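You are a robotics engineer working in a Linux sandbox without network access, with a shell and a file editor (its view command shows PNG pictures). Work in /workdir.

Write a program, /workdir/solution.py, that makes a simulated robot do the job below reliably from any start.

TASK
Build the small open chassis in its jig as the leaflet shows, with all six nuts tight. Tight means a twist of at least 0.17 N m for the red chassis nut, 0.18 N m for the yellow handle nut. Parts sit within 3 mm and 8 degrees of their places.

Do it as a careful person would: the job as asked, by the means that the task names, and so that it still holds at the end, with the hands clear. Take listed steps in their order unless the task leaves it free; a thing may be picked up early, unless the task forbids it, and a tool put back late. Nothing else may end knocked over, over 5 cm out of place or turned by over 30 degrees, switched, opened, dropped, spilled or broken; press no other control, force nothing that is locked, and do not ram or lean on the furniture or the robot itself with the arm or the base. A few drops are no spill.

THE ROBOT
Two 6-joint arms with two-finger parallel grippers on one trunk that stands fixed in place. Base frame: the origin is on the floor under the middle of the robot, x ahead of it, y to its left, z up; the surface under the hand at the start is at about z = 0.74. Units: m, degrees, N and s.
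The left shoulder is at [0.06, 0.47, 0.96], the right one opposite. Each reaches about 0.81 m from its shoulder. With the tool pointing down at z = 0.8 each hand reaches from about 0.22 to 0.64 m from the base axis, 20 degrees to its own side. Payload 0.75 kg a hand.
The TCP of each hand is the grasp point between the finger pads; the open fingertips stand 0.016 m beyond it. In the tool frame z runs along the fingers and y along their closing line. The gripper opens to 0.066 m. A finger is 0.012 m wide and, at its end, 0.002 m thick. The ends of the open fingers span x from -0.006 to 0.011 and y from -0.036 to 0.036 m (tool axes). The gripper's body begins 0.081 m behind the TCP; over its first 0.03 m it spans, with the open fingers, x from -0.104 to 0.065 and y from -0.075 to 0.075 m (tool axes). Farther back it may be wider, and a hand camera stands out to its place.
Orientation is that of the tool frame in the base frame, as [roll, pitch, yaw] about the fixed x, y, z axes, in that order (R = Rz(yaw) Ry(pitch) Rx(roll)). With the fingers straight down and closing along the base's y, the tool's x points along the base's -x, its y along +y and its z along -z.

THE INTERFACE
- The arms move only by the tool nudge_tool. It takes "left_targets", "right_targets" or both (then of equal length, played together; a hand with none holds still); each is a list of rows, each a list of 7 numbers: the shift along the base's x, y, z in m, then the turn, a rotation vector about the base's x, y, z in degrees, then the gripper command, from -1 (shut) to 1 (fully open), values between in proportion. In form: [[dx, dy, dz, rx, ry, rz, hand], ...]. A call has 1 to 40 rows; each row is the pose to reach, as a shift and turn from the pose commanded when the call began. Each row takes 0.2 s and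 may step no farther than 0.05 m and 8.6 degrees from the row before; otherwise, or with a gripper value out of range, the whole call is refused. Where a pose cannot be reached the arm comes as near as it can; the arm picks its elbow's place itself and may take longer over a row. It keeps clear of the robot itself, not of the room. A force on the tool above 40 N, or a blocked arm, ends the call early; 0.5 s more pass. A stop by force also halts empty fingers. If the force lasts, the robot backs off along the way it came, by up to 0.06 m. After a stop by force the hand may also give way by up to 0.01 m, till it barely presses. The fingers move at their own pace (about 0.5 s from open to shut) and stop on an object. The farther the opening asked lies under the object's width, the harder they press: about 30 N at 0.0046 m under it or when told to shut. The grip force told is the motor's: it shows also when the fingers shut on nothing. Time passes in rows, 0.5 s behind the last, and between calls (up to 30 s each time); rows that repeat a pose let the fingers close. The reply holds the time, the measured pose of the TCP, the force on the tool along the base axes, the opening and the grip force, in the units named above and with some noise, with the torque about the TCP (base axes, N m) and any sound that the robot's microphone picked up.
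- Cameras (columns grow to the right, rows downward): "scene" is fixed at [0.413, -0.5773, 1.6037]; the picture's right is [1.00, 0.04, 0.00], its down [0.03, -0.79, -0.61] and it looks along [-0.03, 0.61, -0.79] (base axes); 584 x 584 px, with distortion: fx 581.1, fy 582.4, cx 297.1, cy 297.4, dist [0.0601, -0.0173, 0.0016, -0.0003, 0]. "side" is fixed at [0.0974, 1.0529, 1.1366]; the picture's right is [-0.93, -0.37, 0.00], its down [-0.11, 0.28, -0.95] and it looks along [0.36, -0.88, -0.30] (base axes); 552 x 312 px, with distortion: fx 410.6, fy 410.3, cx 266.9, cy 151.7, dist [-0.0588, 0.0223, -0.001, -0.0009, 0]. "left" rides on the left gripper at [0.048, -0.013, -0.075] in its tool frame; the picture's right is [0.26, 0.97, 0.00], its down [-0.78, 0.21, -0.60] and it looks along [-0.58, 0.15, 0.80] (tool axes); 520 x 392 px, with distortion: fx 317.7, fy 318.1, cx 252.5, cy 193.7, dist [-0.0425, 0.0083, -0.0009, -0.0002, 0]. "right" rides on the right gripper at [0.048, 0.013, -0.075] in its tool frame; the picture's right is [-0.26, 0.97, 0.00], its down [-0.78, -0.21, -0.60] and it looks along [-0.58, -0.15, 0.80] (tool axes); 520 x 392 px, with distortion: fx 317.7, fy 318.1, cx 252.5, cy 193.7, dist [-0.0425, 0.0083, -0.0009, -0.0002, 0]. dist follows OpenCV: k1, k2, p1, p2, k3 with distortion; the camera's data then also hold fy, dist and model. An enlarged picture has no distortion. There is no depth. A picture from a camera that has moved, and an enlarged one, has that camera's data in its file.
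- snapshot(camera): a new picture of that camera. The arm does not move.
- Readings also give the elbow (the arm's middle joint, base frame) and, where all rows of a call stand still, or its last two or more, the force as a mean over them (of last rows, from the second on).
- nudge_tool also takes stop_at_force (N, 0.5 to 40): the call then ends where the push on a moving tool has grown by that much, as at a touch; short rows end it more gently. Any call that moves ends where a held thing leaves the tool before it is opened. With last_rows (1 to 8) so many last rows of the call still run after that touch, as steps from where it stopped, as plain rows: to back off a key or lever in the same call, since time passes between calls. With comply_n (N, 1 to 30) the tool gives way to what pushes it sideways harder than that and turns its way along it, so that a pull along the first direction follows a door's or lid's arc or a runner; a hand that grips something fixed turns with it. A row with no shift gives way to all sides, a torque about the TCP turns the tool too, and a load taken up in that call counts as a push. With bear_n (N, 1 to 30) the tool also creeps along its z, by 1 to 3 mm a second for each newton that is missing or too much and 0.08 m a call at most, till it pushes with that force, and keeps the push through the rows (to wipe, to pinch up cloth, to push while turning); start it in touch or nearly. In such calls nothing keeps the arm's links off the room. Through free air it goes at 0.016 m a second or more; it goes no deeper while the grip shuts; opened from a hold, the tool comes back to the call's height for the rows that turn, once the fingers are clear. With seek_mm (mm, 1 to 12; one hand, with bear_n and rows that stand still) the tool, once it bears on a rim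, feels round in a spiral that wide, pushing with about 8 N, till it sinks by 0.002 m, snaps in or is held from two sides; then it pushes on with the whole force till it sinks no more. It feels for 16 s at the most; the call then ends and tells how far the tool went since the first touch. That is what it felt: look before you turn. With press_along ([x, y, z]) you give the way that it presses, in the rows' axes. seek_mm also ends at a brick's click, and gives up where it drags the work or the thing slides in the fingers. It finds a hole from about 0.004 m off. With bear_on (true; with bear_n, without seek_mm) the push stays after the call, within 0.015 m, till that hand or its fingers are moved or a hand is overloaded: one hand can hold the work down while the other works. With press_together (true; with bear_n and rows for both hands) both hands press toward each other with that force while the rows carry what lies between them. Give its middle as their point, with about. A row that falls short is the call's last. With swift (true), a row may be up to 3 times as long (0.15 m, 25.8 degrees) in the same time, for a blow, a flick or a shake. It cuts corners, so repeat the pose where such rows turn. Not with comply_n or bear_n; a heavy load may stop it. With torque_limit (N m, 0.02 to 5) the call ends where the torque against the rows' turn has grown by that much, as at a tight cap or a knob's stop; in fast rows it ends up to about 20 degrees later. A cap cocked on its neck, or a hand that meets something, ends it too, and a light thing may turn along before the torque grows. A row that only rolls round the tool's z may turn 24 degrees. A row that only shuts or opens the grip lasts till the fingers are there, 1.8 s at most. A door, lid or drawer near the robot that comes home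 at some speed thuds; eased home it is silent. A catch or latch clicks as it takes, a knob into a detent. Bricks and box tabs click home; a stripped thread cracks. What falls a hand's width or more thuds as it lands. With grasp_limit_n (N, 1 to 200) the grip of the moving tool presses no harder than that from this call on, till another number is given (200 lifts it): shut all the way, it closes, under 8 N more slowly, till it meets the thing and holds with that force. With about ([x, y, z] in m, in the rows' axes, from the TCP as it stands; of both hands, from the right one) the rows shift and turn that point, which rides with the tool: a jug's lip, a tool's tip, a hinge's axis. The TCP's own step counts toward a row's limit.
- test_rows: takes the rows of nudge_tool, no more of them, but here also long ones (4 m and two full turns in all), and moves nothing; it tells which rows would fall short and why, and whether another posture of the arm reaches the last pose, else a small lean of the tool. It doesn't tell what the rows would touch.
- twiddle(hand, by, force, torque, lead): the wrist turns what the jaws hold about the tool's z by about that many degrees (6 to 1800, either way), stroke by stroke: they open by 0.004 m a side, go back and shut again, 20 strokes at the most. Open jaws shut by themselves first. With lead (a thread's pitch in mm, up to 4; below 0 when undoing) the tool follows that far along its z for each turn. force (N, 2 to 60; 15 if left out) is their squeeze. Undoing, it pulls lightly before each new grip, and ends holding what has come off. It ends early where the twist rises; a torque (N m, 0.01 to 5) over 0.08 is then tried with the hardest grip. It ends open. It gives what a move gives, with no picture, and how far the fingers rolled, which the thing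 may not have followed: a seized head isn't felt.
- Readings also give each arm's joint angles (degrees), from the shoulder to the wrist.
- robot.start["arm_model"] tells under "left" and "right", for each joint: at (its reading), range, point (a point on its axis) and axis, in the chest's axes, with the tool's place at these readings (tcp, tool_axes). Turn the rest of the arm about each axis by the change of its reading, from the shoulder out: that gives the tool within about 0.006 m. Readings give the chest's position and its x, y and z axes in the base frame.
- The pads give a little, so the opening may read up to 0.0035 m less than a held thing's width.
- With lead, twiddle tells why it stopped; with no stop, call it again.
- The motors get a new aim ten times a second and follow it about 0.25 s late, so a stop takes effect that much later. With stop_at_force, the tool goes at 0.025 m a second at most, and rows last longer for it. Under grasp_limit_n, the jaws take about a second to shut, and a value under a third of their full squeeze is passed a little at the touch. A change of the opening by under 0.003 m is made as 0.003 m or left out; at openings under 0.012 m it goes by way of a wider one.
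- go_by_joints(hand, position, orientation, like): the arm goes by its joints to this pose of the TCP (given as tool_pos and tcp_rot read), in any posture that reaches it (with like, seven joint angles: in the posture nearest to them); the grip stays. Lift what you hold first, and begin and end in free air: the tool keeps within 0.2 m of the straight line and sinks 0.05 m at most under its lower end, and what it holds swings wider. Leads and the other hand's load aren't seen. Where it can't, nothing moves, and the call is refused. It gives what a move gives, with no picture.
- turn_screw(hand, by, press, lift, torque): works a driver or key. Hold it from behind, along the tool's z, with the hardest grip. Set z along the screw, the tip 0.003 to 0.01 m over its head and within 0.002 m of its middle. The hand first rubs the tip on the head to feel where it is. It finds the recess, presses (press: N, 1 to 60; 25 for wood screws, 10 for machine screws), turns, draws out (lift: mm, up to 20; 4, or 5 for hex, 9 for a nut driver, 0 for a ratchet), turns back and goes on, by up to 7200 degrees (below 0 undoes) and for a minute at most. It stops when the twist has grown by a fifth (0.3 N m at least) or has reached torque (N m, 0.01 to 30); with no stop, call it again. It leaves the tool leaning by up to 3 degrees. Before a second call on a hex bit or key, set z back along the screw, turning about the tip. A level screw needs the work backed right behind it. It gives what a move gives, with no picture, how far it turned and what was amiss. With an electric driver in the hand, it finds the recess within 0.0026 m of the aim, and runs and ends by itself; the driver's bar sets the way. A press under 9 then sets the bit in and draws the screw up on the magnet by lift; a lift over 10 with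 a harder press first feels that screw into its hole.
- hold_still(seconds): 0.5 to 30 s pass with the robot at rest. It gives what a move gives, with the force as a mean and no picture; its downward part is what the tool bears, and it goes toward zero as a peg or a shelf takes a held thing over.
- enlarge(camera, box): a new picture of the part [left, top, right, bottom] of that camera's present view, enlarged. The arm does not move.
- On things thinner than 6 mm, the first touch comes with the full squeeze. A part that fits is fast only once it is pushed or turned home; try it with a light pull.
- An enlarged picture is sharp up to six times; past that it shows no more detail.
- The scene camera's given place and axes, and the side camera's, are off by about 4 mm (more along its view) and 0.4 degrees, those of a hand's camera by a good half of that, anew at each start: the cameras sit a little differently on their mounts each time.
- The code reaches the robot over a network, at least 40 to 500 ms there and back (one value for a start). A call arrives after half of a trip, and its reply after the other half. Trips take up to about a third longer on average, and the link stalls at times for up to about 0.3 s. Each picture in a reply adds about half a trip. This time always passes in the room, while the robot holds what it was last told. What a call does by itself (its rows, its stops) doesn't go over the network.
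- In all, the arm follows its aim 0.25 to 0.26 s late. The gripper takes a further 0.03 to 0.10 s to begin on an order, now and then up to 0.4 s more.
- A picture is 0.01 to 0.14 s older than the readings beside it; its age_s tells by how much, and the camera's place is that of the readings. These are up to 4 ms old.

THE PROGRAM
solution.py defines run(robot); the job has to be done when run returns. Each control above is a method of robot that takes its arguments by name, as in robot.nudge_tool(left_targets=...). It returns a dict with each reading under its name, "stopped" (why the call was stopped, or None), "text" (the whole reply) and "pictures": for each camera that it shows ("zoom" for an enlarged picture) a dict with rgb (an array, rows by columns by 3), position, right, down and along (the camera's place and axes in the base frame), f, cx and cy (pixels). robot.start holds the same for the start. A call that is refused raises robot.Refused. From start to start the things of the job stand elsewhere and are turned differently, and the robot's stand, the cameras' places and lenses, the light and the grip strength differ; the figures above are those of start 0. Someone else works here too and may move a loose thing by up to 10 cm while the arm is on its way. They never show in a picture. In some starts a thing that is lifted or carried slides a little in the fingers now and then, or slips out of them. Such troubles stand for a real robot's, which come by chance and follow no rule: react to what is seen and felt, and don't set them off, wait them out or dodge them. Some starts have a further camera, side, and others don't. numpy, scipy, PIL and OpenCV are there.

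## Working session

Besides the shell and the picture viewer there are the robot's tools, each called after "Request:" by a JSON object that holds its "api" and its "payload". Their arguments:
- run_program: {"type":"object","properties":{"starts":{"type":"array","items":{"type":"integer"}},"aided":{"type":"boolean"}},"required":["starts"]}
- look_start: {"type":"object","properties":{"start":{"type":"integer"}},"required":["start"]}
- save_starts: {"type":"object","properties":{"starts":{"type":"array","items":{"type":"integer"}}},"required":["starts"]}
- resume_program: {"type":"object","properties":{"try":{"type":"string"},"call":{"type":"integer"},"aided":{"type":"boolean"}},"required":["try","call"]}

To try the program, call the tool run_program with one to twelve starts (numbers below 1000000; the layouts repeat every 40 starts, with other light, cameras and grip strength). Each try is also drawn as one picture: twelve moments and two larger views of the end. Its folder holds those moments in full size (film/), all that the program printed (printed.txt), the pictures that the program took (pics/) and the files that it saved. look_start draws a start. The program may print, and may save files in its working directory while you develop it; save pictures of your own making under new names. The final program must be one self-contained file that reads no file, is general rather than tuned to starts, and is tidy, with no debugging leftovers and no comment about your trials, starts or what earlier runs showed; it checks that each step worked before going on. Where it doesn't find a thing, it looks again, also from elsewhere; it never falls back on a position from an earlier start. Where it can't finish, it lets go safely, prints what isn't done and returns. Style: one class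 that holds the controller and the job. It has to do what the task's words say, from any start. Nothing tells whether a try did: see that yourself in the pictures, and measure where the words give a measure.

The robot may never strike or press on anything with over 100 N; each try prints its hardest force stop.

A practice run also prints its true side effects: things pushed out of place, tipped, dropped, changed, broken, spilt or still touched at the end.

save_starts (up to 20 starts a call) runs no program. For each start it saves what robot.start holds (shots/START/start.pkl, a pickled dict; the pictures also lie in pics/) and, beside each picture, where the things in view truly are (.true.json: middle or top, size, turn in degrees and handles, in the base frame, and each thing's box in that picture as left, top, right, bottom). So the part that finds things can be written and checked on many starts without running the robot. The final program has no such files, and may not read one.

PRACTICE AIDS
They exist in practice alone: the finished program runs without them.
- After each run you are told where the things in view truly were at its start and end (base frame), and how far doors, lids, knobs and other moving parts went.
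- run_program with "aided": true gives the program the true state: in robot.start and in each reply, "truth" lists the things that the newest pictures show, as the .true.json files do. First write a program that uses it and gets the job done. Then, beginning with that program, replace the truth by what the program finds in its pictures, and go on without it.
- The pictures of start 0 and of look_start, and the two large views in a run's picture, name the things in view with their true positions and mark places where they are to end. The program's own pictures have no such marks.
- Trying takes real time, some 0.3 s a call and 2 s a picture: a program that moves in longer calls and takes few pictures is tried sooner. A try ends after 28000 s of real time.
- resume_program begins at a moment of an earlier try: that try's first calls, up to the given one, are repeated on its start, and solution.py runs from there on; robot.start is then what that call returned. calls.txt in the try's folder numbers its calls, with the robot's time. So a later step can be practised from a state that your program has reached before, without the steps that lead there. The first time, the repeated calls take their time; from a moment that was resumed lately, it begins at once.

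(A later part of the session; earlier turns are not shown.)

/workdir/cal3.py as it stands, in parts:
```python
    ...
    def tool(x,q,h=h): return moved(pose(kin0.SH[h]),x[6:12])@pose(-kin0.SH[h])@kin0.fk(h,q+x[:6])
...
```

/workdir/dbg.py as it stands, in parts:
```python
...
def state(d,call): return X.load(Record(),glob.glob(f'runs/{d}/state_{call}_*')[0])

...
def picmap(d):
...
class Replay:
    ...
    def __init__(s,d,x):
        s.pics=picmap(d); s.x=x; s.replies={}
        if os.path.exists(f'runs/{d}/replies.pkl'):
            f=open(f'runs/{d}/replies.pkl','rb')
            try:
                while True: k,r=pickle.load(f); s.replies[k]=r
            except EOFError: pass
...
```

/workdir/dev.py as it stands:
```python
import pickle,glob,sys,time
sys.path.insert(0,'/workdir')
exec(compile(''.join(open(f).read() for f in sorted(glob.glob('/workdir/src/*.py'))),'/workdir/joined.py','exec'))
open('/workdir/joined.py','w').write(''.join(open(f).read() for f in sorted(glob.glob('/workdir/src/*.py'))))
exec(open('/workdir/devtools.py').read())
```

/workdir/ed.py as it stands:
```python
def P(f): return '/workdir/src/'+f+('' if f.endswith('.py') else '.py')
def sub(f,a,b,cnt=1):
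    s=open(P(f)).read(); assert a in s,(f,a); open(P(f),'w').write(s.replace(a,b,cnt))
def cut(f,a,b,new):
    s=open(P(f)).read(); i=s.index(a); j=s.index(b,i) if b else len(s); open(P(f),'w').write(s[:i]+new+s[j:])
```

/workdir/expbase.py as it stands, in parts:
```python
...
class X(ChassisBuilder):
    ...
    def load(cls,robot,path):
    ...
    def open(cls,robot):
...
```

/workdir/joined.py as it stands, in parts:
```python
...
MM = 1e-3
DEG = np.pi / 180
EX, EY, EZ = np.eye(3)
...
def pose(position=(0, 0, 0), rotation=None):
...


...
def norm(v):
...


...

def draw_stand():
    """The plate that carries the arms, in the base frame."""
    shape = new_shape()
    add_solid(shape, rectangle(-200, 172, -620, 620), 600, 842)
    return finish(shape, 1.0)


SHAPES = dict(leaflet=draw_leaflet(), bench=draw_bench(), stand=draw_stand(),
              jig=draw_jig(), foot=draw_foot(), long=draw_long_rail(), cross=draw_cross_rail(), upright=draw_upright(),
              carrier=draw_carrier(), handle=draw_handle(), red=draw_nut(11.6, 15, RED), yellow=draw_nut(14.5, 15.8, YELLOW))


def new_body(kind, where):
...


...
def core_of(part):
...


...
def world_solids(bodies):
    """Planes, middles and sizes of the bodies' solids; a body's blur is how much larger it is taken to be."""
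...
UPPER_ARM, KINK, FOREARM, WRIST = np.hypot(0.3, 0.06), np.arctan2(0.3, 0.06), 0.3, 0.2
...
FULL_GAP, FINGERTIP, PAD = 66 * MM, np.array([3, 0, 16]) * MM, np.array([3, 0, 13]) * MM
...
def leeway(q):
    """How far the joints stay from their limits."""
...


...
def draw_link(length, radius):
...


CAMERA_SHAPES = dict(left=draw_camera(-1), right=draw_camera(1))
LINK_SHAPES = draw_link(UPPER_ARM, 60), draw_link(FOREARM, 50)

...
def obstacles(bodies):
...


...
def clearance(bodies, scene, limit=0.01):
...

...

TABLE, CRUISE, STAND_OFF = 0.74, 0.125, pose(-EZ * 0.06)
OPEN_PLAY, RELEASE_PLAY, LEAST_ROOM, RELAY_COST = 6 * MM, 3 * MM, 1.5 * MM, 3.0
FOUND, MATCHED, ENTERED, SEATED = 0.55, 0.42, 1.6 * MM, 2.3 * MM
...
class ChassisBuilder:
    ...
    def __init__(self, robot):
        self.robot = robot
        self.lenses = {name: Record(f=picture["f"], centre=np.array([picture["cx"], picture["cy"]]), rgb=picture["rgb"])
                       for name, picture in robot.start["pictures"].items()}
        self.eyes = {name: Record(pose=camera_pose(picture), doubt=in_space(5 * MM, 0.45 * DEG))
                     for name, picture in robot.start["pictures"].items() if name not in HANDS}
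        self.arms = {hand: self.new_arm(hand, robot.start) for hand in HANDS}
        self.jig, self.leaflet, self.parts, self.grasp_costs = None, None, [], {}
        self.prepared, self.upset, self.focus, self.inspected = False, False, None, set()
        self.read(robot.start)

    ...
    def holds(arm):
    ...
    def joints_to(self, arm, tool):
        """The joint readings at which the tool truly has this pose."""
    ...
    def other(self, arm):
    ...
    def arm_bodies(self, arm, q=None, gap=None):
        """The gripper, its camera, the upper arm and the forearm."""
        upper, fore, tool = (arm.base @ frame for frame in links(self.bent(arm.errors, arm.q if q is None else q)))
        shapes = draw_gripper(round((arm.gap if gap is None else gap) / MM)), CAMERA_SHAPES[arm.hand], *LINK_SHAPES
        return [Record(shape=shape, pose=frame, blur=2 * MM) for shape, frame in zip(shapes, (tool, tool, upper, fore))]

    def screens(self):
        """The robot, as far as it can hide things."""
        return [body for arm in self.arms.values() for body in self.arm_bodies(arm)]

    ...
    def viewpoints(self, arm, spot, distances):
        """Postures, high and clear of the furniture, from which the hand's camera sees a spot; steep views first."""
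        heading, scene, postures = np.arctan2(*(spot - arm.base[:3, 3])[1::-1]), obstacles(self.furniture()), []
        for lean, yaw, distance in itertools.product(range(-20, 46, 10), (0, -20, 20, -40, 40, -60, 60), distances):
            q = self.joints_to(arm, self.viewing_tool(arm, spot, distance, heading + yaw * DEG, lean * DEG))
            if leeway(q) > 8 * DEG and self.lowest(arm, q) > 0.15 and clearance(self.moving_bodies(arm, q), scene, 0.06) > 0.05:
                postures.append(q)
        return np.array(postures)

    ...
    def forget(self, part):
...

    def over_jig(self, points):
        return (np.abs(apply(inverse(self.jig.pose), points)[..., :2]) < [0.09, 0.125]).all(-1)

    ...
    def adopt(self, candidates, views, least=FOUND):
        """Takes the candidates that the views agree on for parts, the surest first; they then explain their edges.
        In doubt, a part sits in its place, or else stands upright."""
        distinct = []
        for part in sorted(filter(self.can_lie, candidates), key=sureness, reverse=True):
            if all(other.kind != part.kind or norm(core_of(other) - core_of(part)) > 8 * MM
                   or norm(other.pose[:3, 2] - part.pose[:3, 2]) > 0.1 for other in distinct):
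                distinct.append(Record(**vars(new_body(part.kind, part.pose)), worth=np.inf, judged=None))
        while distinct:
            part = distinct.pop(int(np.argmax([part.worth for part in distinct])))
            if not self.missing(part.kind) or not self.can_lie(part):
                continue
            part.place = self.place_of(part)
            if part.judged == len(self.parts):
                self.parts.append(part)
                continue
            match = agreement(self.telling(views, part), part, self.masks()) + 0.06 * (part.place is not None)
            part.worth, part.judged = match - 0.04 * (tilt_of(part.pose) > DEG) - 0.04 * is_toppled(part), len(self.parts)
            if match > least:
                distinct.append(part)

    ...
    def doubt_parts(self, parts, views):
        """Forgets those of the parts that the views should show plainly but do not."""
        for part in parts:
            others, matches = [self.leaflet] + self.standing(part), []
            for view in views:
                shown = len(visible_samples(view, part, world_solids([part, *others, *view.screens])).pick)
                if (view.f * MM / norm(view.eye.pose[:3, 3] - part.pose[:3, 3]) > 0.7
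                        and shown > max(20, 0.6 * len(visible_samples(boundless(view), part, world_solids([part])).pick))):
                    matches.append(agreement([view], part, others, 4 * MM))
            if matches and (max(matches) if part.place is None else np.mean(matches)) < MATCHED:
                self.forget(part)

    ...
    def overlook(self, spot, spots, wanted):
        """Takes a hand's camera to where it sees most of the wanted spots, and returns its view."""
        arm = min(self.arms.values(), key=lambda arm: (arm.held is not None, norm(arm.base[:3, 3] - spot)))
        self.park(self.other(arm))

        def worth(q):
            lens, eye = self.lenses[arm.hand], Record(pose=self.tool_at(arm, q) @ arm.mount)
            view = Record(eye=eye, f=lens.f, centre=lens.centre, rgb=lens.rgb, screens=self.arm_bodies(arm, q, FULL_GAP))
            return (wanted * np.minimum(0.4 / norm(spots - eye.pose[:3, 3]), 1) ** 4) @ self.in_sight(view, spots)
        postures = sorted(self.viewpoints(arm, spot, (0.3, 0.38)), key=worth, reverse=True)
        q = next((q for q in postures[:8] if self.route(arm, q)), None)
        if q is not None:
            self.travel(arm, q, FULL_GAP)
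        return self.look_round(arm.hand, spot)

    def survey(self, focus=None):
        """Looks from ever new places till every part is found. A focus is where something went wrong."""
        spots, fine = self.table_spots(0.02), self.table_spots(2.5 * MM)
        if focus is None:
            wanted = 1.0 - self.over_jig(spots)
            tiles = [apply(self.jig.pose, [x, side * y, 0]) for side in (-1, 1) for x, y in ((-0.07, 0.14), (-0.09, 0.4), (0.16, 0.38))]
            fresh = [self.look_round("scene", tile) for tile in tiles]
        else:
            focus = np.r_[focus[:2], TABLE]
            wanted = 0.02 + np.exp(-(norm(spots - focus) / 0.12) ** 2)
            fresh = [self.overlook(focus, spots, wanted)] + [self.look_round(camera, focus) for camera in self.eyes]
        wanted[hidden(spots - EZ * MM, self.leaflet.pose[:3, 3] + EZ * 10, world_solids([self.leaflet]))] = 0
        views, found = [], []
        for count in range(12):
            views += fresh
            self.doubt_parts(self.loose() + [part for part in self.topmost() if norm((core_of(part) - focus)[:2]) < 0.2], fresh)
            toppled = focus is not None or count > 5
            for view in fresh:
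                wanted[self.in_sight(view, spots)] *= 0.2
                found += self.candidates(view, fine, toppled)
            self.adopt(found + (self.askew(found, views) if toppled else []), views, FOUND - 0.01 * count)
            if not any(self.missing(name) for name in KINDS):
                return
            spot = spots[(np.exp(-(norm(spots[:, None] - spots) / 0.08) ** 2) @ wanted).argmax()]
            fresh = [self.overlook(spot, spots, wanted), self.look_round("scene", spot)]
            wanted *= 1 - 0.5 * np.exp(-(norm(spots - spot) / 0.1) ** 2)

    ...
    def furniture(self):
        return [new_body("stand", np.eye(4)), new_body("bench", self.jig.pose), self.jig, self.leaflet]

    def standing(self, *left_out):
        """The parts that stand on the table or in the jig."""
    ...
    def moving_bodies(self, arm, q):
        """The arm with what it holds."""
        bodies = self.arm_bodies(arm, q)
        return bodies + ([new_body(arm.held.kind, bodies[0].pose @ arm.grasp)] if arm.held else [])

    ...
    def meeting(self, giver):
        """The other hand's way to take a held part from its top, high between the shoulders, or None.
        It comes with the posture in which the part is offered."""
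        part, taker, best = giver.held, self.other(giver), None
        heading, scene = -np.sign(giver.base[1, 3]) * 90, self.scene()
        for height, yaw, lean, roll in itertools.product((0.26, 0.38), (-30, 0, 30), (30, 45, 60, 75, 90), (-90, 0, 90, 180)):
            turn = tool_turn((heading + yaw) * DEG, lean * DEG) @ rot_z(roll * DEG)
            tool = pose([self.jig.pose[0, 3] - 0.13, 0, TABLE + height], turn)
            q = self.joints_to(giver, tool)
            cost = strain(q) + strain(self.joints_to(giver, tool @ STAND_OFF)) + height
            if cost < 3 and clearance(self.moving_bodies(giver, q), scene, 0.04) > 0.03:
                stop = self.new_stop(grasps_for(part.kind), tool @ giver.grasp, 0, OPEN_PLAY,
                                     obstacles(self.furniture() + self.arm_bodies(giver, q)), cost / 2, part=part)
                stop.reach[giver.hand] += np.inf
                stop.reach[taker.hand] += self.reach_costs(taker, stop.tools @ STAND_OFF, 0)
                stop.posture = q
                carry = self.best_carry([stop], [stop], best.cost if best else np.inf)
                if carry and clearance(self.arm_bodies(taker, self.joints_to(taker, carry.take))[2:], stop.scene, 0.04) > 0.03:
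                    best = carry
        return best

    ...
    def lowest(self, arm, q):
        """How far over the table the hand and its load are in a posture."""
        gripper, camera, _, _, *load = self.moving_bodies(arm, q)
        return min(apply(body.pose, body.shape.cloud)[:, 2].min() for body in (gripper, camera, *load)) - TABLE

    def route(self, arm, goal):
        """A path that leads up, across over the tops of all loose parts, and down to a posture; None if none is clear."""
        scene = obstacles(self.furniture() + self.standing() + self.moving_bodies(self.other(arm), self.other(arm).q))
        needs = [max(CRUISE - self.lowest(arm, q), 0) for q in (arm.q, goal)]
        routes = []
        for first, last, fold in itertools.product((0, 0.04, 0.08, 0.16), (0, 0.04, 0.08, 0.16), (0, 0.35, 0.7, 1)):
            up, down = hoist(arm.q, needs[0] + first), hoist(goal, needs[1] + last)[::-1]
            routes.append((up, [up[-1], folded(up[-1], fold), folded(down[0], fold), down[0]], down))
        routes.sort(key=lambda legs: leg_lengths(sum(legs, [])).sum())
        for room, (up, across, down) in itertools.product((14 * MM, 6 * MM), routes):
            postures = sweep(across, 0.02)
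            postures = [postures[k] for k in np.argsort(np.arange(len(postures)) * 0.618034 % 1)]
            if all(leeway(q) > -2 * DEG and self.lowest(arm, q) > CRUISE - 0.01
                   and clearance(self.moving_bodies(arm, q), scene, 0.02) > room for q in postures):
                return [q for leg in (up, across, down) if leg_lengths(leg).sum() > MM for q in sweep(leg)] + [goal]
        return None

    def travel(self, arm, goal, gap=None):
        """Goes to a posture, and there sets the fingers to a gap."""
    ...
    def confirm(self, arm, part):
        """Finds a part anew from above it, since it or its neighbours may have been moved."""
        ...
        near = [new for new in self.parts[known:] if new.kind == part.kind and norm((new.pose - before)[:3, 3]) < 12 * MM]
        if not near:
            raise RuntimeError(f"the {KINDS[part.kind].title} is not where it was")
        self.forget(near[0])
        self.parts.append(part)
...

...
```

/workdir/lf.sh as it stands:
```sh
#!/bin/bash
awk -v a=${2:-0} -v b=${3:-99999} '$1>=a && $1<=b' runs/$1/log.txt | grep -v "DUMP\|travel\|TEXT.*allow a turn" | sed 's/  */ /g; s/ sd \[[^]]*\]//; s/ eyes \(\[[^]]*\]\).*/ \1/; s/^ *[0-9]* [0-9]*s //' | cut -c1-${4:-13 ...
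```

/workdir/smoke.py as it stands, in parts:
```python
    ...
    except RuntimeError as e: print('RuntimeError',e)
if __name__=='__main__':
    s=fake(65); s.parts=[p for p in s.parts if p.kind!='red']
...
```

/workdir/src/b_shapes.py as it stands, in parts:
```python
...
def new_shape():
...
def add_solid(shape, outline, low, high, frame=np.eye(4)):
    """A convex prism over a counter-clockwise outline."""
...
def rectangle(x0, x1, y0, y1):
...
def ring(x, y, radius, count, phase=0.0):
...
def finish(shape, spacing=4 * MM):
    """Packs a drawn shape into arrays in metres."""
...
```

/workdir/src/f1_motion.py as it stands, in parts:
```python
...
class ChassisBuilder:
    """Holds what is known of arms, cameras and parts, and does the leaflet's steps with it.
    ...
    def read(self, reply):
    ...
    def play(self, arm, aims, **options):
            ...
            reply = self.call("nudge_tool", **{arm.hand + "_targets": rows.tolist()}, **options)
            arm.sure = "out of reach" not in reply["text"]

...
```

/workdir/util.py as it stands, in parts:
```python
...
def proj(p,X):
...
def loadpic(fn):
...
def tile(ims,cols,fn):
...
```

```bash
cd /workdir && grep -A1 SURVEY runs/038_start21/log.txt | cut -c1-700 | head -4; ls runs/038_start21/ | grep state | tr '\n' ' '; cat r15.py; python3 r15.py 038_start21 43 51
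```

```text
 194   785s SURVEY None missing {'long': 1} 137s
 194   785s     carrier[166.6 -341.9 0.0 0.0] carrier[-38.9 -243.4 0.0 0.0] red[-11.6 -389.3 0.0 0.0] red[34.7 -377.6 0.0 0.0] long[-44.5 234.5 0.0 0.0] yellow[60.8 -327.8 0.0 0.0] yellow[-42.2 -321.2 0.0 0.0] upright[49.7 179.1 0.0 0.0] foot[-97.5 -311.2 0.0 0.0] red[-114.6 -387.9 0.0 0.0] cross[-42.3 307.8 0.0 0.0] foot[-138.4 21.2 0.0 0.0] red[-146.1 -321.2 0.0 0.0] cross[135.8 338.9 0.0 0.0] handle[-93.5 -157.3 0.0 0.0] upright[-74.8 169.0 10.0 90.0] foot[-114.7 243.3 23.4 10.9] foot[-91.8 167.8 12.0 90.0]
--
 545  3006s SURVEY [265.2 240.0 770.3] missing {'long': 1} 193s
state_195_787.1_-37.pkl state_199_798.9_-40.pkl state_252_1288.5_-1.pkl state_292_1523.6_68.pkl state_333_1756.4_75.pkl state_374_1989.9_74.pkl state_412_2206.6_74.pkl state_450_2424.2_67.pkl state_491_2663.5_74.pkl state_546_3007.3_-0.pkl state_558_3028.7_-70.pkl state_593_3064.6_-47.pkl state_606_3098.3_0.pkl state_642_3137.9_0.pkl from dbg import *
d=sys.argv[1]; pm=picmap(d); ks=[k for k in sorted(pm) if int(sys.argv[2])<=k<=int(sys.argv[3])]; print(ks)
tile([loadpic(pm[k])['rgb'] for k in ks],3,'/tmp/v.png')
[43, 44, 45, 47, 48, 50, 51]
```

View /tmp/v.png

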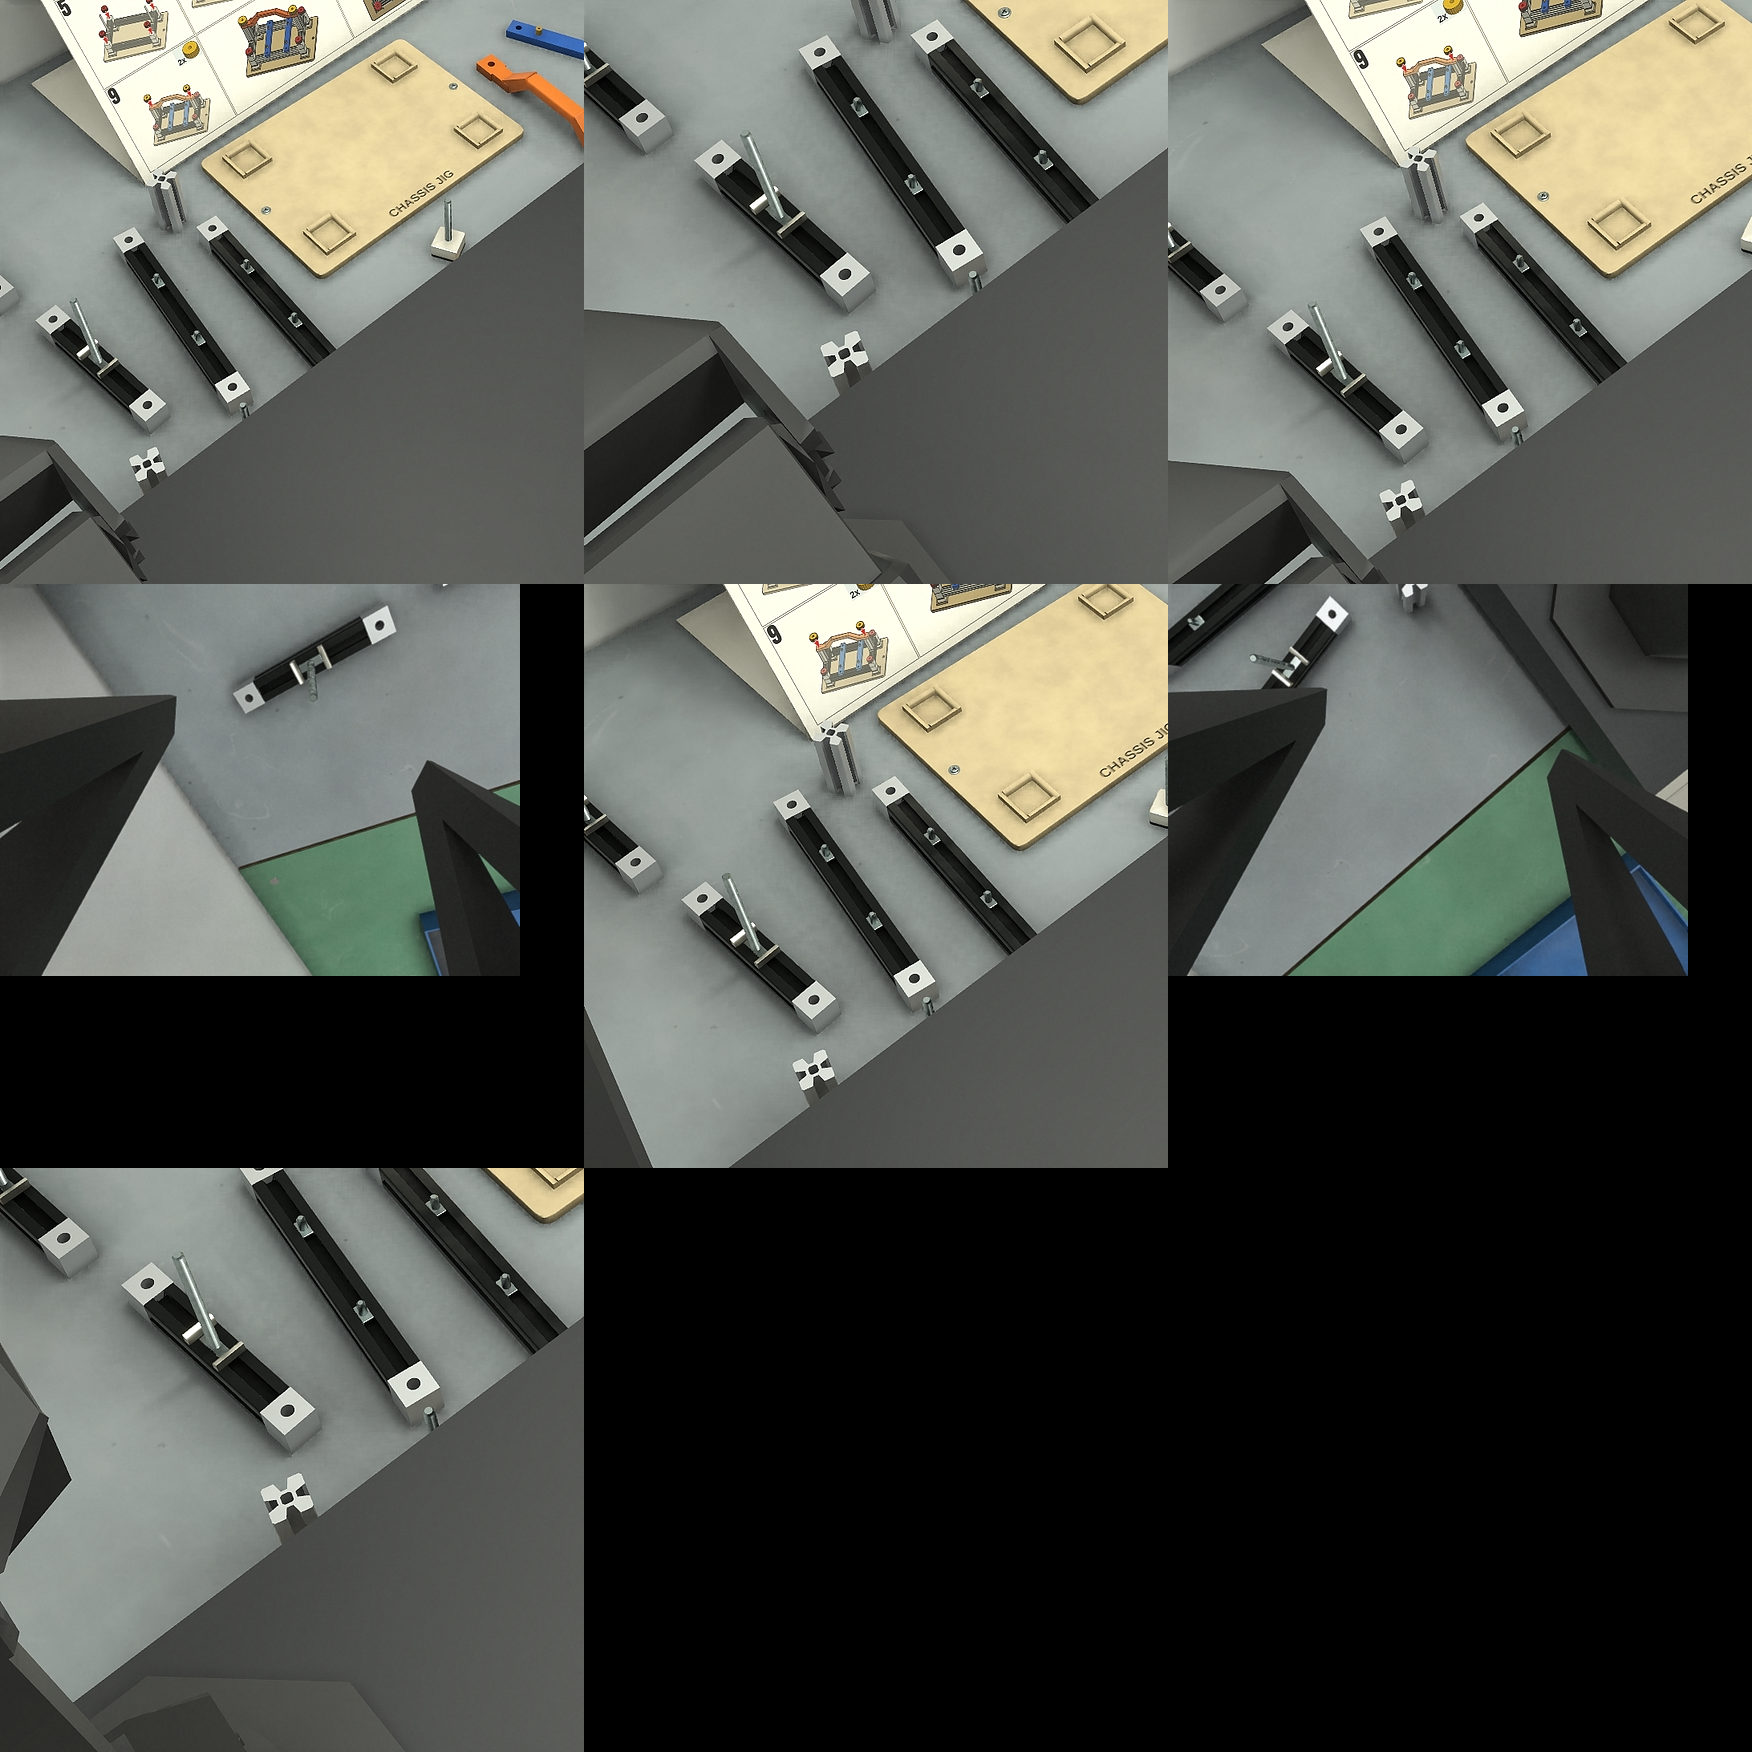

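```bash
cd /workdir && cat > r18.py <<'E'
from dbg import *
np.set_printoptions(suppress=True,precision=0,linewidth=200)
def replies(d):
    f=open(f'runs/{d}/replies.pkl','rb')
    try:
        while True: yield pickle.load(f)
    except EOFError: pass
s=state('038_start21',195)
for a in s.arms.values(): a.errors*=0; a.base=a.shoulder
stand=obstacles([new_body('stand',np.eye(4))])
def gaps(a): return np.array([clearance([b],stand,0.1) for b in s.arm_bodies(a)])*1e3
if __name__=='__main__':
  for d in sys.argv[1:]:
    n=0
    for k,r in replies(d):
        for l in r.get('text','').split('\n'):
            if 'out of reach' in l and n<5:
                n+=1; ChassisBuilder.read(s,r); a=s.arms[l.split()[0]]
                print(d[9:],k,a.hand,a.q/DEG,a.tool[:3,3]*1e3,'x',a.tool[:3,0]*10,'z',a.tool[:3,2]*10,'g%.0f'%(a.gap*1e3),gaps(a),l[l.index('('):][-42:-20])
E
OMP_NUM_THREADS=1 python3 r18.py 038_start20 038_start21 038_start22 036_start170; sed -n 66,149p src/f1_motion.py
```

```text
20 242 right [  55.   30.  114.   38.   46. -122.] [ 201. -114.  772.] x [ 8. -5. -4.] z [-4.  2. -9.] g36 [ 3. 61. 56. 69.] 's body; short by 0.00
20 1116 right [  41.   21.  136.   61.   28. -132.] [ 238. -208.  762.] x [ 4. -8. -4.] z [-2.  4. -9.] g36 [-1. 64. 61. 64.] 's body; short by 0.00
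21 68 left [ -98.  -46.  147.    9.   87. -103.] [ 78. 374. 957.] x [-10.  -1.  -2.] z [  2.   1. -10.] g66 [ 95. 100.  59. 100.] 's body; short by 0.00
21 69 left [ -98.  -47.  147.    9.   87. -103.] [ 78. 374. 957.] x [-10.  -1.  -2.] z [  2.   1. -10.] g66 [ 95. 100.  59. 100.] 's body; short by 0.00
21 118 left [ -98.  -47.  147.    9.   86. -103.] [ 78. 373. 957.] x [-10.  -1.  -2.] z [  2.   1. -10.] g66 [ 95. 100.  59. 100.] 's body; short by 0.00
21 119 left [ -98.  -47.  147.    9.   86. -104.] [ 78. 373. 957.] x [-10.  -1.  -2.] z [  2.   1. -10.] g66 [ 95. 100.  59. 100.] 's body; short by 0.00
21 173 left [ -95.  -44.  152.   12.   75. -109.] [ 91. 355. 931.] x [-10.  -2.  -2.] z [  2.   0. -10.] g66 [ 71. 100.  61. 100.] 's body; short by 0.00
22 228 left [-67.  23. 115.   3.  41. -56.] [213. 129. 788.] x [-10.   2.  -0.] z [  0.   0. -10.] g18 [ 6. 13. 60. 95.] 's body; short by 0.00
22 232 left [-67.  24. 115.   3.  39. -55.] [214. 126. 783.] x [-10.   2.  -0.] z [  0.  -0. -10.] g18 [ 6.  8. 59. 90.] 's body; short by 0.00
22 350 left [-26. -11. 156.   3.  34.  53.] [222. 397. 820.] x [-1. 10.  0.] z [  0.   0. -10.] g17 [ 17.  47.  87. 100.] 's body; short by 0.01
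170 154 left [-72.  60.  50.  -3.  46.  13.] [ 253. -153.  769.] x [-1.  9. -4.] z [ 1. -4. -9.] g36 [-5. 40. 52. 62.] 's body; short by 0.00
170 156 left [-72.  60.  49.  -3.  46.  13.] [ 254. -156.  773.] x [-1.  9. -4.] z [ 1. -4. -9.] g36 [-4. 40. 52. 64.] t's body; short by 0.0
170 158 left [-72.  60.  49.  -3.  45.  13.] [ 254. -158.  773.] x [-1.  9. -4.] z [ 1. -4. -9.] g36 [-4. 40. 52. 64.] 's body; short by 0.01
170 160 left [-72.  60.  49.  -3.  45.  13.] [ 255. -159.  774.] x [-1.  9. -4.] z [ 1. -4. -9.] g36 [-3. 41. 52. 64.] 's body; short by 0.01
170 162 left [-72.  60.  49.  -2.  45.  13.] [ 257. -160.  775.] x [-1.  9. -4.] z [ 1. -4. -9.] g36 [-3. 42. 52. 65.] 's body; short by 0.01
            arm.force, arm.torque = np.array(reply[hand + "_force"]), np.array(reply[hand + "_wrist_torque"])
            self.update_tool(arm)

    def update_tool(self, arm):
        arm.tool = self.tool_at(arm, arm.q)
        if arm.held:
            arm.held.pose = arm.tool @ arm.grasp

    @staticmethod
    def bent(errors, q):
        """The true joint angles behind their readings: each is set off, and gives under the arm's weight."""
        return q + errors[:6] + errors[12:] * loads(q)

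    def tool_at(self, arm, q):
        return arm.base @ forward(self.bent(arm.errors, q))

    def joints_to(self, arm, tool):
        """The joint readings at which the tool truly has this pose."""
        true = joints_for(inverse(arm.base) @ tool)
        q = true - arm.errors[:6]
        return q - arm.errors[12:] * loads(q)

    def learn_sighting(self, arm, eye):
        """Refits the arm's errors with one more measured pose of its camera."""
        arm.sightings.append((eye.q, eye.pose, np.linalg.inv(eye.covariance + in_space(0.6 * MM, 0.1 * DEG))))
        for _ in range(3):
            matrix, vector = np.diag(ERROR_SIZES ** -2.0), -arm.errors * ERROR_SIZES ** -2.0
            for q, seen, weight in arm.sightings:
                points, axes, tool = joint_axes(self.bent(arm.errors, q))
                camera = arm.base @ tool @ arm.mount
                points, axes = apply(arm.base, points), axes @ arm.base[:3, :3].T
                turns = np.hstack([np.cross(axes, camera[:3, 3] - points), axes]).T
                tips = np.hstack([np.cross(np.eye(3), camera[:3, 3] - points[0]), np.eye(3)]).T
                slopes = np.hstack([turns, np.eye(6)[:, :3], tips, turns * loads(q)])
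                miss = difference(seen, camera)
                trust = 1 / (1 + miss @ weight @ miss / 30) if len(arm.sightings) > 3 else 1.0
                matrix += trust * slopes.T @ weight @ slopes
                vector += trust * slopes.T @ weight @ miss
            arm.errors = arm.errors + np.linalg.solve(matrix, vector)
            arm.base = moved(arm.shoulder, arm.errors[6:12])
        self.update_tool(arm)

    # ------------------------------------------------------------ moving

    @staticmethod
    def resting_aim(arm):
        return arm.q - trailing(arm.q, 0) - arm.extra.mean(1)

    def take_aim(self, arm):
        """Rows count from the commanded pose, which a move by joints to where the arm stands makes known."""
        aim = self.resting_aim(arm)
        tool = arm.shoulder @ forward(aim)
        self.call("go_by_joints", hand=arm.hand, position=tool[:3, 3].tolist(),
                  orientation=Rotation.from_matrix(tool[:3, :3]).as_euler("xyz", degrees=True).tolist(),
                  like=np.insert(aim * arm.signs / DEG, 2, 0).tolist())
        arm.aim, arm.commanded, arm.sure = aim, forward(aim), True

    def aims_for(self, arm, path, still):
        """Motor aims that drag the joints along a path in spite of their sag and friction, and rest the still ones."""
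        aims, aim, reached, way = [], arm.aim, arm.q, arm.way
        for q in path:
            moving = (np.abs(q - reached) > np.where((q - reached) * way > 0, 0.005, 0.02) * DEG) & ~still
            way = np.where(moving, np.sign(q - reached), way)
            reached = np.where(moving, q, reached)
            dragged = q - trailing(q, way) - arm.extra[np.arange(6), (way > 0) * 1]
            aim = np.where(still, self.resting_aim(arm), np.where(moving, dragged, aim))
            aims.append(aim)
        arm.way = way
        return aims

    def play(self, arm, aims, **options):
        """Gives the motors these aims, a row each. Rows count to 0.1 mm only, which must not add up from call to call."""
        for first in range(0, len(aims), 40):
            shifts = [difference(forward(aim), arm.commanded) for aim in aims[first:first + 40]]
            rows = np.array([np.r_[shift[:3].round(4), (shift[3:] / DEG).round(2), arm.grip] for shift in shifts])
            arm.aim, arm.sure = aims[first + len(rows) - 1], False
            arm.commanded = moved(arm.commanded, np.r_[rows[-1, :3], rows[-1, 3:6] * DEG])
            reply = self.call("nudge_tool", **{arm.hand + "_targets": rows.tolist()}, **options)
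            arm.sure = "out of reach" not in reply["text"]

    def follow(self, arm, path, slack=1.0, learn=0.0, swift=False):
        """Plays a path of joint readings, a row each.
        A joint whose way is within the slack stays at rest, which is more exact than moving it."""
        if not arm.sure:
```

```bash
cd /workdir && cat > r19.py <<'E'
from dbg import *
from util import proj
ims=[]
def draw(p):
    im=p['rgb'].copy(); im=np.clip(im*1.6,0,255).astype(np.uint8)
    def line(P,c):
        P=np.array(P)*MM; ok=(P-p['position'])@np.array(p['along'])>0.03
        for uv in proj(dict(p,dist=None),P[ok]): 
            if np.abs(uv).max()<2000: cv2.circle(im,tuple(uv.round().astype(int)),0,c,-1)
    line([[172,y,842] for y in range(-620,620,4)],(0,255,0))
    for k in (-1,1):
        for r,z,c in ((100,850,(255,0,0)),(65,850,(255,255,0)),(65,960,(0,255,255)),(65,1030,(255,0,255))):
            line([[60+r*np.cos(a),k*470+r*np.sin(a),z] for a in np.arange(0,6.28,0.06)],c)
    return im
pm=picmap('038_start21'); ims=[draw(loadpic(pm[50]))]
for k,c in ((3,'scene'),(10,'side'),(0,'scene')):
    st=pickle.load(open(f'shots/{k}/start.pkl','rb')); ims.append(draw(st['pictures'][c]))
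ims[3]=draw(loadpic(pm[51]))[250:]
ims[1]=draw(loadpic(pm[66]))
tile(ims,2,'/tmp/v.png')
E
python3 r19.py; ./lf.sh 038_start22 351 420 190 | grep PLAN; cat p1.py
```

```text
PLAN long left cost 12.7 w 5.0 tip [-35.0 0.0 21.4] lean 5 from [-165.4 264.3 -0.0 0.0 -0.0 85.0] to [-60.0 -0.3 22.6 0.0 0.0 90.0] 10.8s
PLAN cross left cost 0.6 w 20.0 tip [-20.0 0.0 6.9] lean 10 from [21.9 300.7 0.0 0.0 -0.0 12.7] to [0.5 -90.0 42.6 0.0 0.0 0.0] 0.0s
from dev import *
JP=pickle.load(open('jigs.pkl','rb'))
def world(n):
    r=pickle.load(open(f'shots/{n}/start.pkl','rb')); s=ChassisBuilder(Record(start=r))
    s.jig=new_body('jig',JP[n]); s.leaflet=new_body('leaflet',JP[n]@pose([.12,0,0])); T={}
    for f in glob.glob(f'shots/{n}/pics/*.true.json'):
        for t in json.load(open(f))['things']: T[tuple(t['centre'])]=t
    s.parts=true_bodies(T.values()); return s
def desc(c):
    lean=np.arctan2(-c.grasp[2,0],-c.grasp[2,2])/DEG; x=apply(c.grasp,FINGERTIP)[0]*1e3
    q3=[joints_for(inverse(c.arm.base)@t)[2]/DEG for t in (c.take,c.target.known[[k for k,v in c.target.known.items() if k[0]==c.arm.hand and np.allclose(c.source.grasps.poses[k[1]],c.grasp)][0]][1])]
    return f'{c.arm.hand[0]}{c.cost:.1f}/l{lean:.0f}/q{q3[0]:.0f},{q3[1]:.0f}'+('s' if c.width<.01 else '')
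if __name__=='__main__':
  for n in map(int,sys.argv[1:]):
    s=world(n); out=[]; t0=time.time()
    out.append('park %s'%[round(s.parkings(a)[0][0]/DEG) for a in s.arms.values()])
    for name,kind in KINDS.items():
        out.append('| '+name)
        for it in range(12):
            if not s.open_places(name): break
            if not s.loose(name):
                for y in np.arange(-.5,0,.02):
                    p=new_body(name,s.jig.pose@pose([-.1,y,0]))
                    if clearance([p],obstacles(s.parts),.03)>.029: break
                s.parts.append(p)
            try: c=s.plan(name)
            except RuntimeError: out.append('NONE'); p=s.loose(name)[0]; p.place=s.open_places(name)[0]; p.pose=s.jig.pose@p.place; continue
            p=c.source.part; p.pose=c.target.where; p.place=c.target.place; out.append(desc(c)+('>' if p.place is None else ''))
            if kind.nut and p.place is not None:
                try: b=s.best_strokes(p); out.append(f'[{b.arm.hand[0]}{b.lean/DEG:.0f}:{b.span/DEG:.0f}]')
                except RuntimeError: out.append('[NONE]')
    print(n,(JP[n][:2,3]*1e3).round(),round(time.time()-t0),' '.join(out),flush=True)
```

View /tmp/v.png

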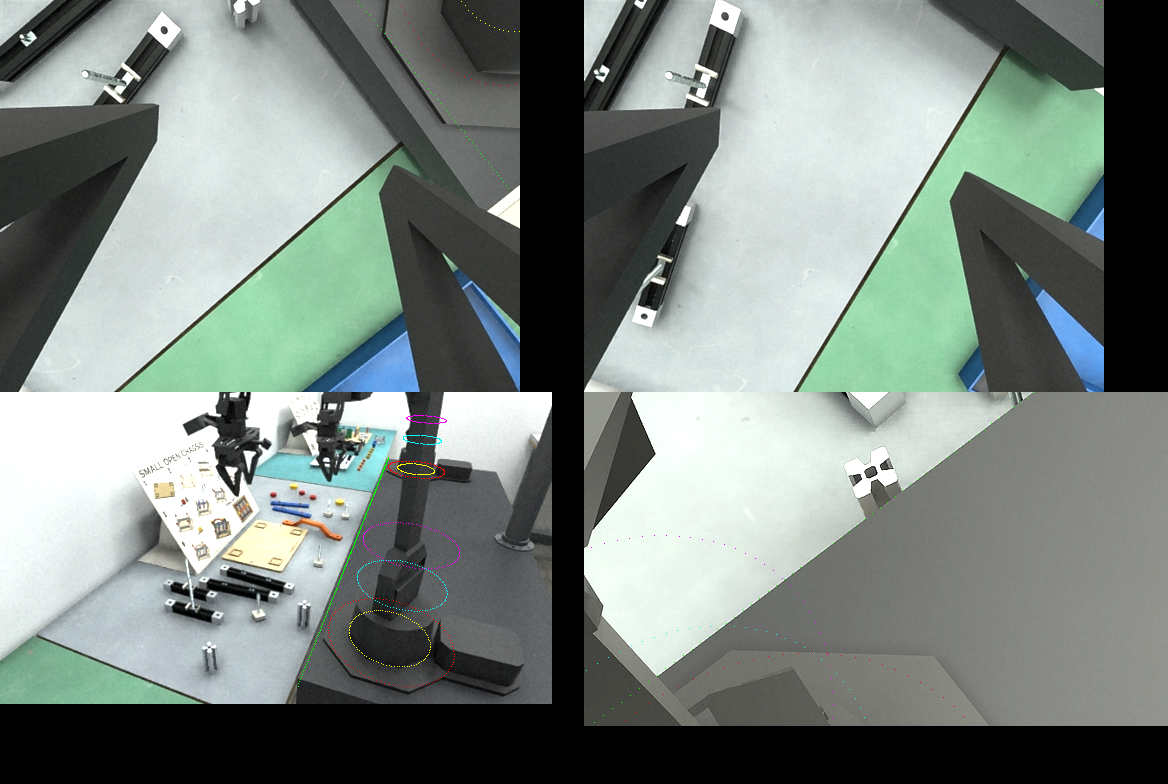

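```bash
cd /workdir && python3 - <<'E'
from ed import *
cut('c_parts','def draw_stand','SHAPES =','''def draw_stand():
    """The plate that carries the arms and their sockets, in the base frame, with the room that the robot keeps round them."""
    shape = new_shape()
    add_solid(shape, rectangle(-200, 179, -620, 620), 600, 851)
    for y in (-470, 470):
        add_solid(shape, ring(60, y, 85, 8), 850, 910)
        add_solid(shape, ring(60, y, 55, 8), 910, 1010)
    return finish(shape, 25 * MM)


''')
sub('f2_seeing','the upper arm and the forearm."""','the forearm and the upper arm."""')
sub('f2_seeing','(tool, tool, upper, fore)','(tool, tool, fore, upper)')
sub('e_arm','LINK_SHAPES = draw_link(UPPER_ARM, 60), draw_link(FOREARM, 50)','LINK_SHAPES = draw_link(FOREARM, 50), draw_link(UPPER_ARM, 60)')
sub('f2_seeing','return [body for arm in self.arms.values() for body in self.arm_bodies(arm)]','return [STAND] + [body for arm in self.arms.values() for body in self.arm_bodies(arm)]')
sub('f3_planning','return [new_body("stand", np.eye(4)), new_body','return [STAND, new_body')
sub('f1_motion','TABLE, CRUISE, STAND_OFF = 0.74, 0.125, pose(-EZ * 0.06)','STAND, TABLE, CRUISE, STAND_OFF = new_body("stand", pose()), 0.74, 0.125, pose(-EZ * 0.06)')
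sub('f3_planning','''        """The arm with what it holds."""
        bodies = self.arm_bodies(arm, q)
''','''        """The arm from the elbow on, with what it holds."""
        bodies = self.arm_bodies(arm, q)[:3]
''')
sub('f3_planning','self.arm_bodies(taker, self.joints_to(taker, carry.take))[2:]','self.moving_bodies(taker, self.joints_to(taker, carry.take))[2:]')
sub('f4_handling','gripper, camera, _, _, *load','gripper, camera, _, *load')
sub('f4_handling','''        scene = obstacles(self.furniture() + self.standing() + self.moving_bodies(self.other(arm), self.other(arm).q))
''','''        other = self.other(arm)
        scene = obstacles(self.furniture() + self.standing() + self.arm_bodies(other) + ([other.held] if other.held else []))
''')
sub('f2_seeing','''            if leeway(q) > 8 * DEG and self.lowest(arm, q) > 0.15 and clearance(self.moving_bodies(arm, q), scene, 0.06) > 0.05:
''','''            if (leeway(q) > 8 * DEG and q[2] < 145 * DEG and self.lowest(arm, q) > 0.15
                    and clearance(self.moving_bodies(arm, q), scene, 0.05) > 0.04):
''')
sub('f2b_survey','world_solids([self.leaflet]))] = 0','world_solids([self.leaflet, STAND]))] = 0')
sub('f2b_survey','''        q = next((q for q in postures[:8] if self.route(arm, q)), None)
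        if q is not None:
            self.travel(arm, q, FULL_GAP)
''','''        for q in postures[:8]:
            with contextlib.suppress(RuntimeError):
                self.travel(arm, q, FULL_GAP)
                break
''')
sub('f1_motion','self.jig, self.leaflet, self.parts, self.grasp_costs = None, None, [], {}','self.jig, self.leaflet, self.parts, self.refuted, self.grasp_costs = None, None, [], [], {}')
sub('f2b_survey','''    def over_jig''','''    def refute(self, part):
        """Forgets a part that is not where it seemed to be; it will take more to believe that again."""
        self.forget(part)
        self.refuted.append(new_body(part.kind, part.pose))

    def over_jig''')
sub('f2b_survey','''< MATCHED:
                self.forget(part)''','''< MATCHED:
                self.refute(part)''')
sub('f4_handling','''        if not near:
''','''        if not near:
            self.refute(part)
''')
sub('f2b_survey','''+ 0.06 * (part.place is not None)
''','''+ 0.06 * (part.place is not None)
            match -= 0.03 * sum(other.kind == part.kind and norm(core_of(other) - core_of(part)) < 0.015 for other in self.refuted)
''')
sub('f2b_survey','''            toppled = focus''','''            if count == 3:
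                self.parts = [part for part in self.parts if part.place is not None or part.worth > FOUND]
            toppled = focus''')
sub('f2b_survey','''        """Looks from ever new places till every part is found. A focus is where something went wrong."""''','''        """Looks from ever new places till every part is found. A focus is where something went wrong.
        If that takes long, unsure finds are dropped, since they may be a missing part mistaken for another."""''')
E
grep -n "def finish" -A24 src/b_shapes.py; ./lf.sh 038_start20 520 735 170 | grep -v "settle\|^fit\|^foot\|^carrier\|^red\|^cross" | tail -32
```

```text
121:def finish(shape, spacing=4 * MM):
122-    """Packs a drawn shape into arrays in metres."""
123-    rows = np.array(shape.edges).reshape(-1, 16)
124-    corners = np.vstack([c for _, c in shape.solids])
125-    middles = np.array([c.mean(0) for _, c in shape.solids])
126-    return Record(point=rows[:, :3] * MM, tangent=rows[:, 3:6], face1=rows[:, 6:9], face2=rows[:, 9:12],
127-                  radius=rows[:, 12] * MM, side=rows[:, 13], paint=rows[:, 14].astype(int), weight=rows[:, 15],
128-                  planes=np.array([p for p, _ in shape.solids]), middles=middles,
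129-                  cloud=edge_cloud([c for _, c in shape.solids], spacing),
130-                  reaches=np.array([norm(c - m).max() for (_, c), m in zip(shape.solids, middles)]),
131-                  low=corners.min(0), high=corners.max(0))
132-
133-
STROKES right lean 0 -149 315
measured red [0.4 -0.3 7.4 -0.2 -0.2 0.1] F [1.4 1.6 4.1] gap 30.4
felt C1[0.2,0.4,37.6] 30.4/0
measured red [0.5 0.3 7.1 0.6 0.1 0.6] F [3.1 3.9 1.6] gap 30.4
felt C1[-0.3,-1.1,-4.0] 21.8/5(-1-3.2) o-0 21.8/2(-1-1.3) o-0
measured red [0.3 0.4 5.6 0.3 0.1 1.4] F [2.1 1.9 -4.7] gap 31.7
felt C1[-1.1,-1.1,-2.5] 21.8/-1(3-4.5) o-4 C1[2.0,0.5,3.4] 21.8/4(-0-3.1) o-1
measured red [0.4 0.4 3.9 0.1 0.2 2.0] F [1.1 2.1 -4.2] gap 31.7
felt 21.8/0(2-4.3) o-4 C1[1.7,0.7,5.0] 21.8/4(-1-1.5) o-0
measured red [0.5 0.4 2.3 0.2 0.1 2.6] F [8.0 11.6 -3.3] gap 31.7
felt 23.1/18(1-4.6) o-2
measured red [0.4 0.4 1.3 0.2 -0.2 2.9] F [4.9 5.4 -3.5] gap 31.0
felt C3[-1.0,-1.3,-2.0]
felt 31.0/1 31.0/4 31.0/3 31.0/2 31.0/-2 31.0/3
felt 23.1/14(1-0.4) 22.4/1(1-0.4) 21.6/-2(0-0.0) 21.6/20(0-0.9) 21.6/26(-1-0.0) 22.2/19(-1-0.0) 21.8/6(-1-0.3) 16.1/16(-1+0.1)
PULLED False
felt o-3
measured red [0.2 -0.2 0.5 -0.2 0.3 3.7] F [3.0 3.4 -5.6] gap 31.0
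SETBACK RuntimeError('the red nut has not come tight') < next_step:2382 next_step:2221 tighten:2365 tighten:2161
SURVEY [440.5 -35.6 802.6] missing {} 1s
upright[-160.0 18.6 0.0 0.0] carrier[9.0 -304.8 0.0 0.0] red[-135.5 -256.6 0.0 0.0] handle[-13.5 -170.8 0.0 0.0] upright[-8.1 491.1 -0.0 0.0] carrier[10.1 -234.3 0.0 0.0]
STROKES right lean 10 -338 45
measured red [0.2 -0.1 0.7 0.3 -0.0 3.6] F [2.9 2.1 2.3] gap 31.0
felt C2[-1.9,-0.8,37.2] 31.0/9
measured red [-2.0 0.4 3.5 -0.6 0.2 3.6] F [12.0 15.1 -4.8] gap 31.0
felt C1[-0.4,0.3,-3.4] 22.9/11(-2-1.0) o-1 22.9/13(-1-0.9) o0 23.3/10(-1-1.9) o0 22.9/16(-2-1.3) o1 23.1/16(-0-1.7) o1 22.7/12(-1-1.5) o-3 23.1/19(-0-2.3) o-1 23.1/18(-1-
measured red [-2.1 0.5 3.7 -0.7 0.3 3.5] F [11.2 15.4 -4.4] gap 31.5
felt C1[0.2,-0.1,-2.6]
wriggled
felt o-0
measured red [-2.1 0.5 3.8 -0.6 0.4 3.2] F [8.0 10.9 -5.3] gap 31.5
SETBACK RuntimeError('the fingers have slipped off the red nut') < next_step:2382 next_step:2221 tighten:2365 tighten:2154 run_down:2099
```

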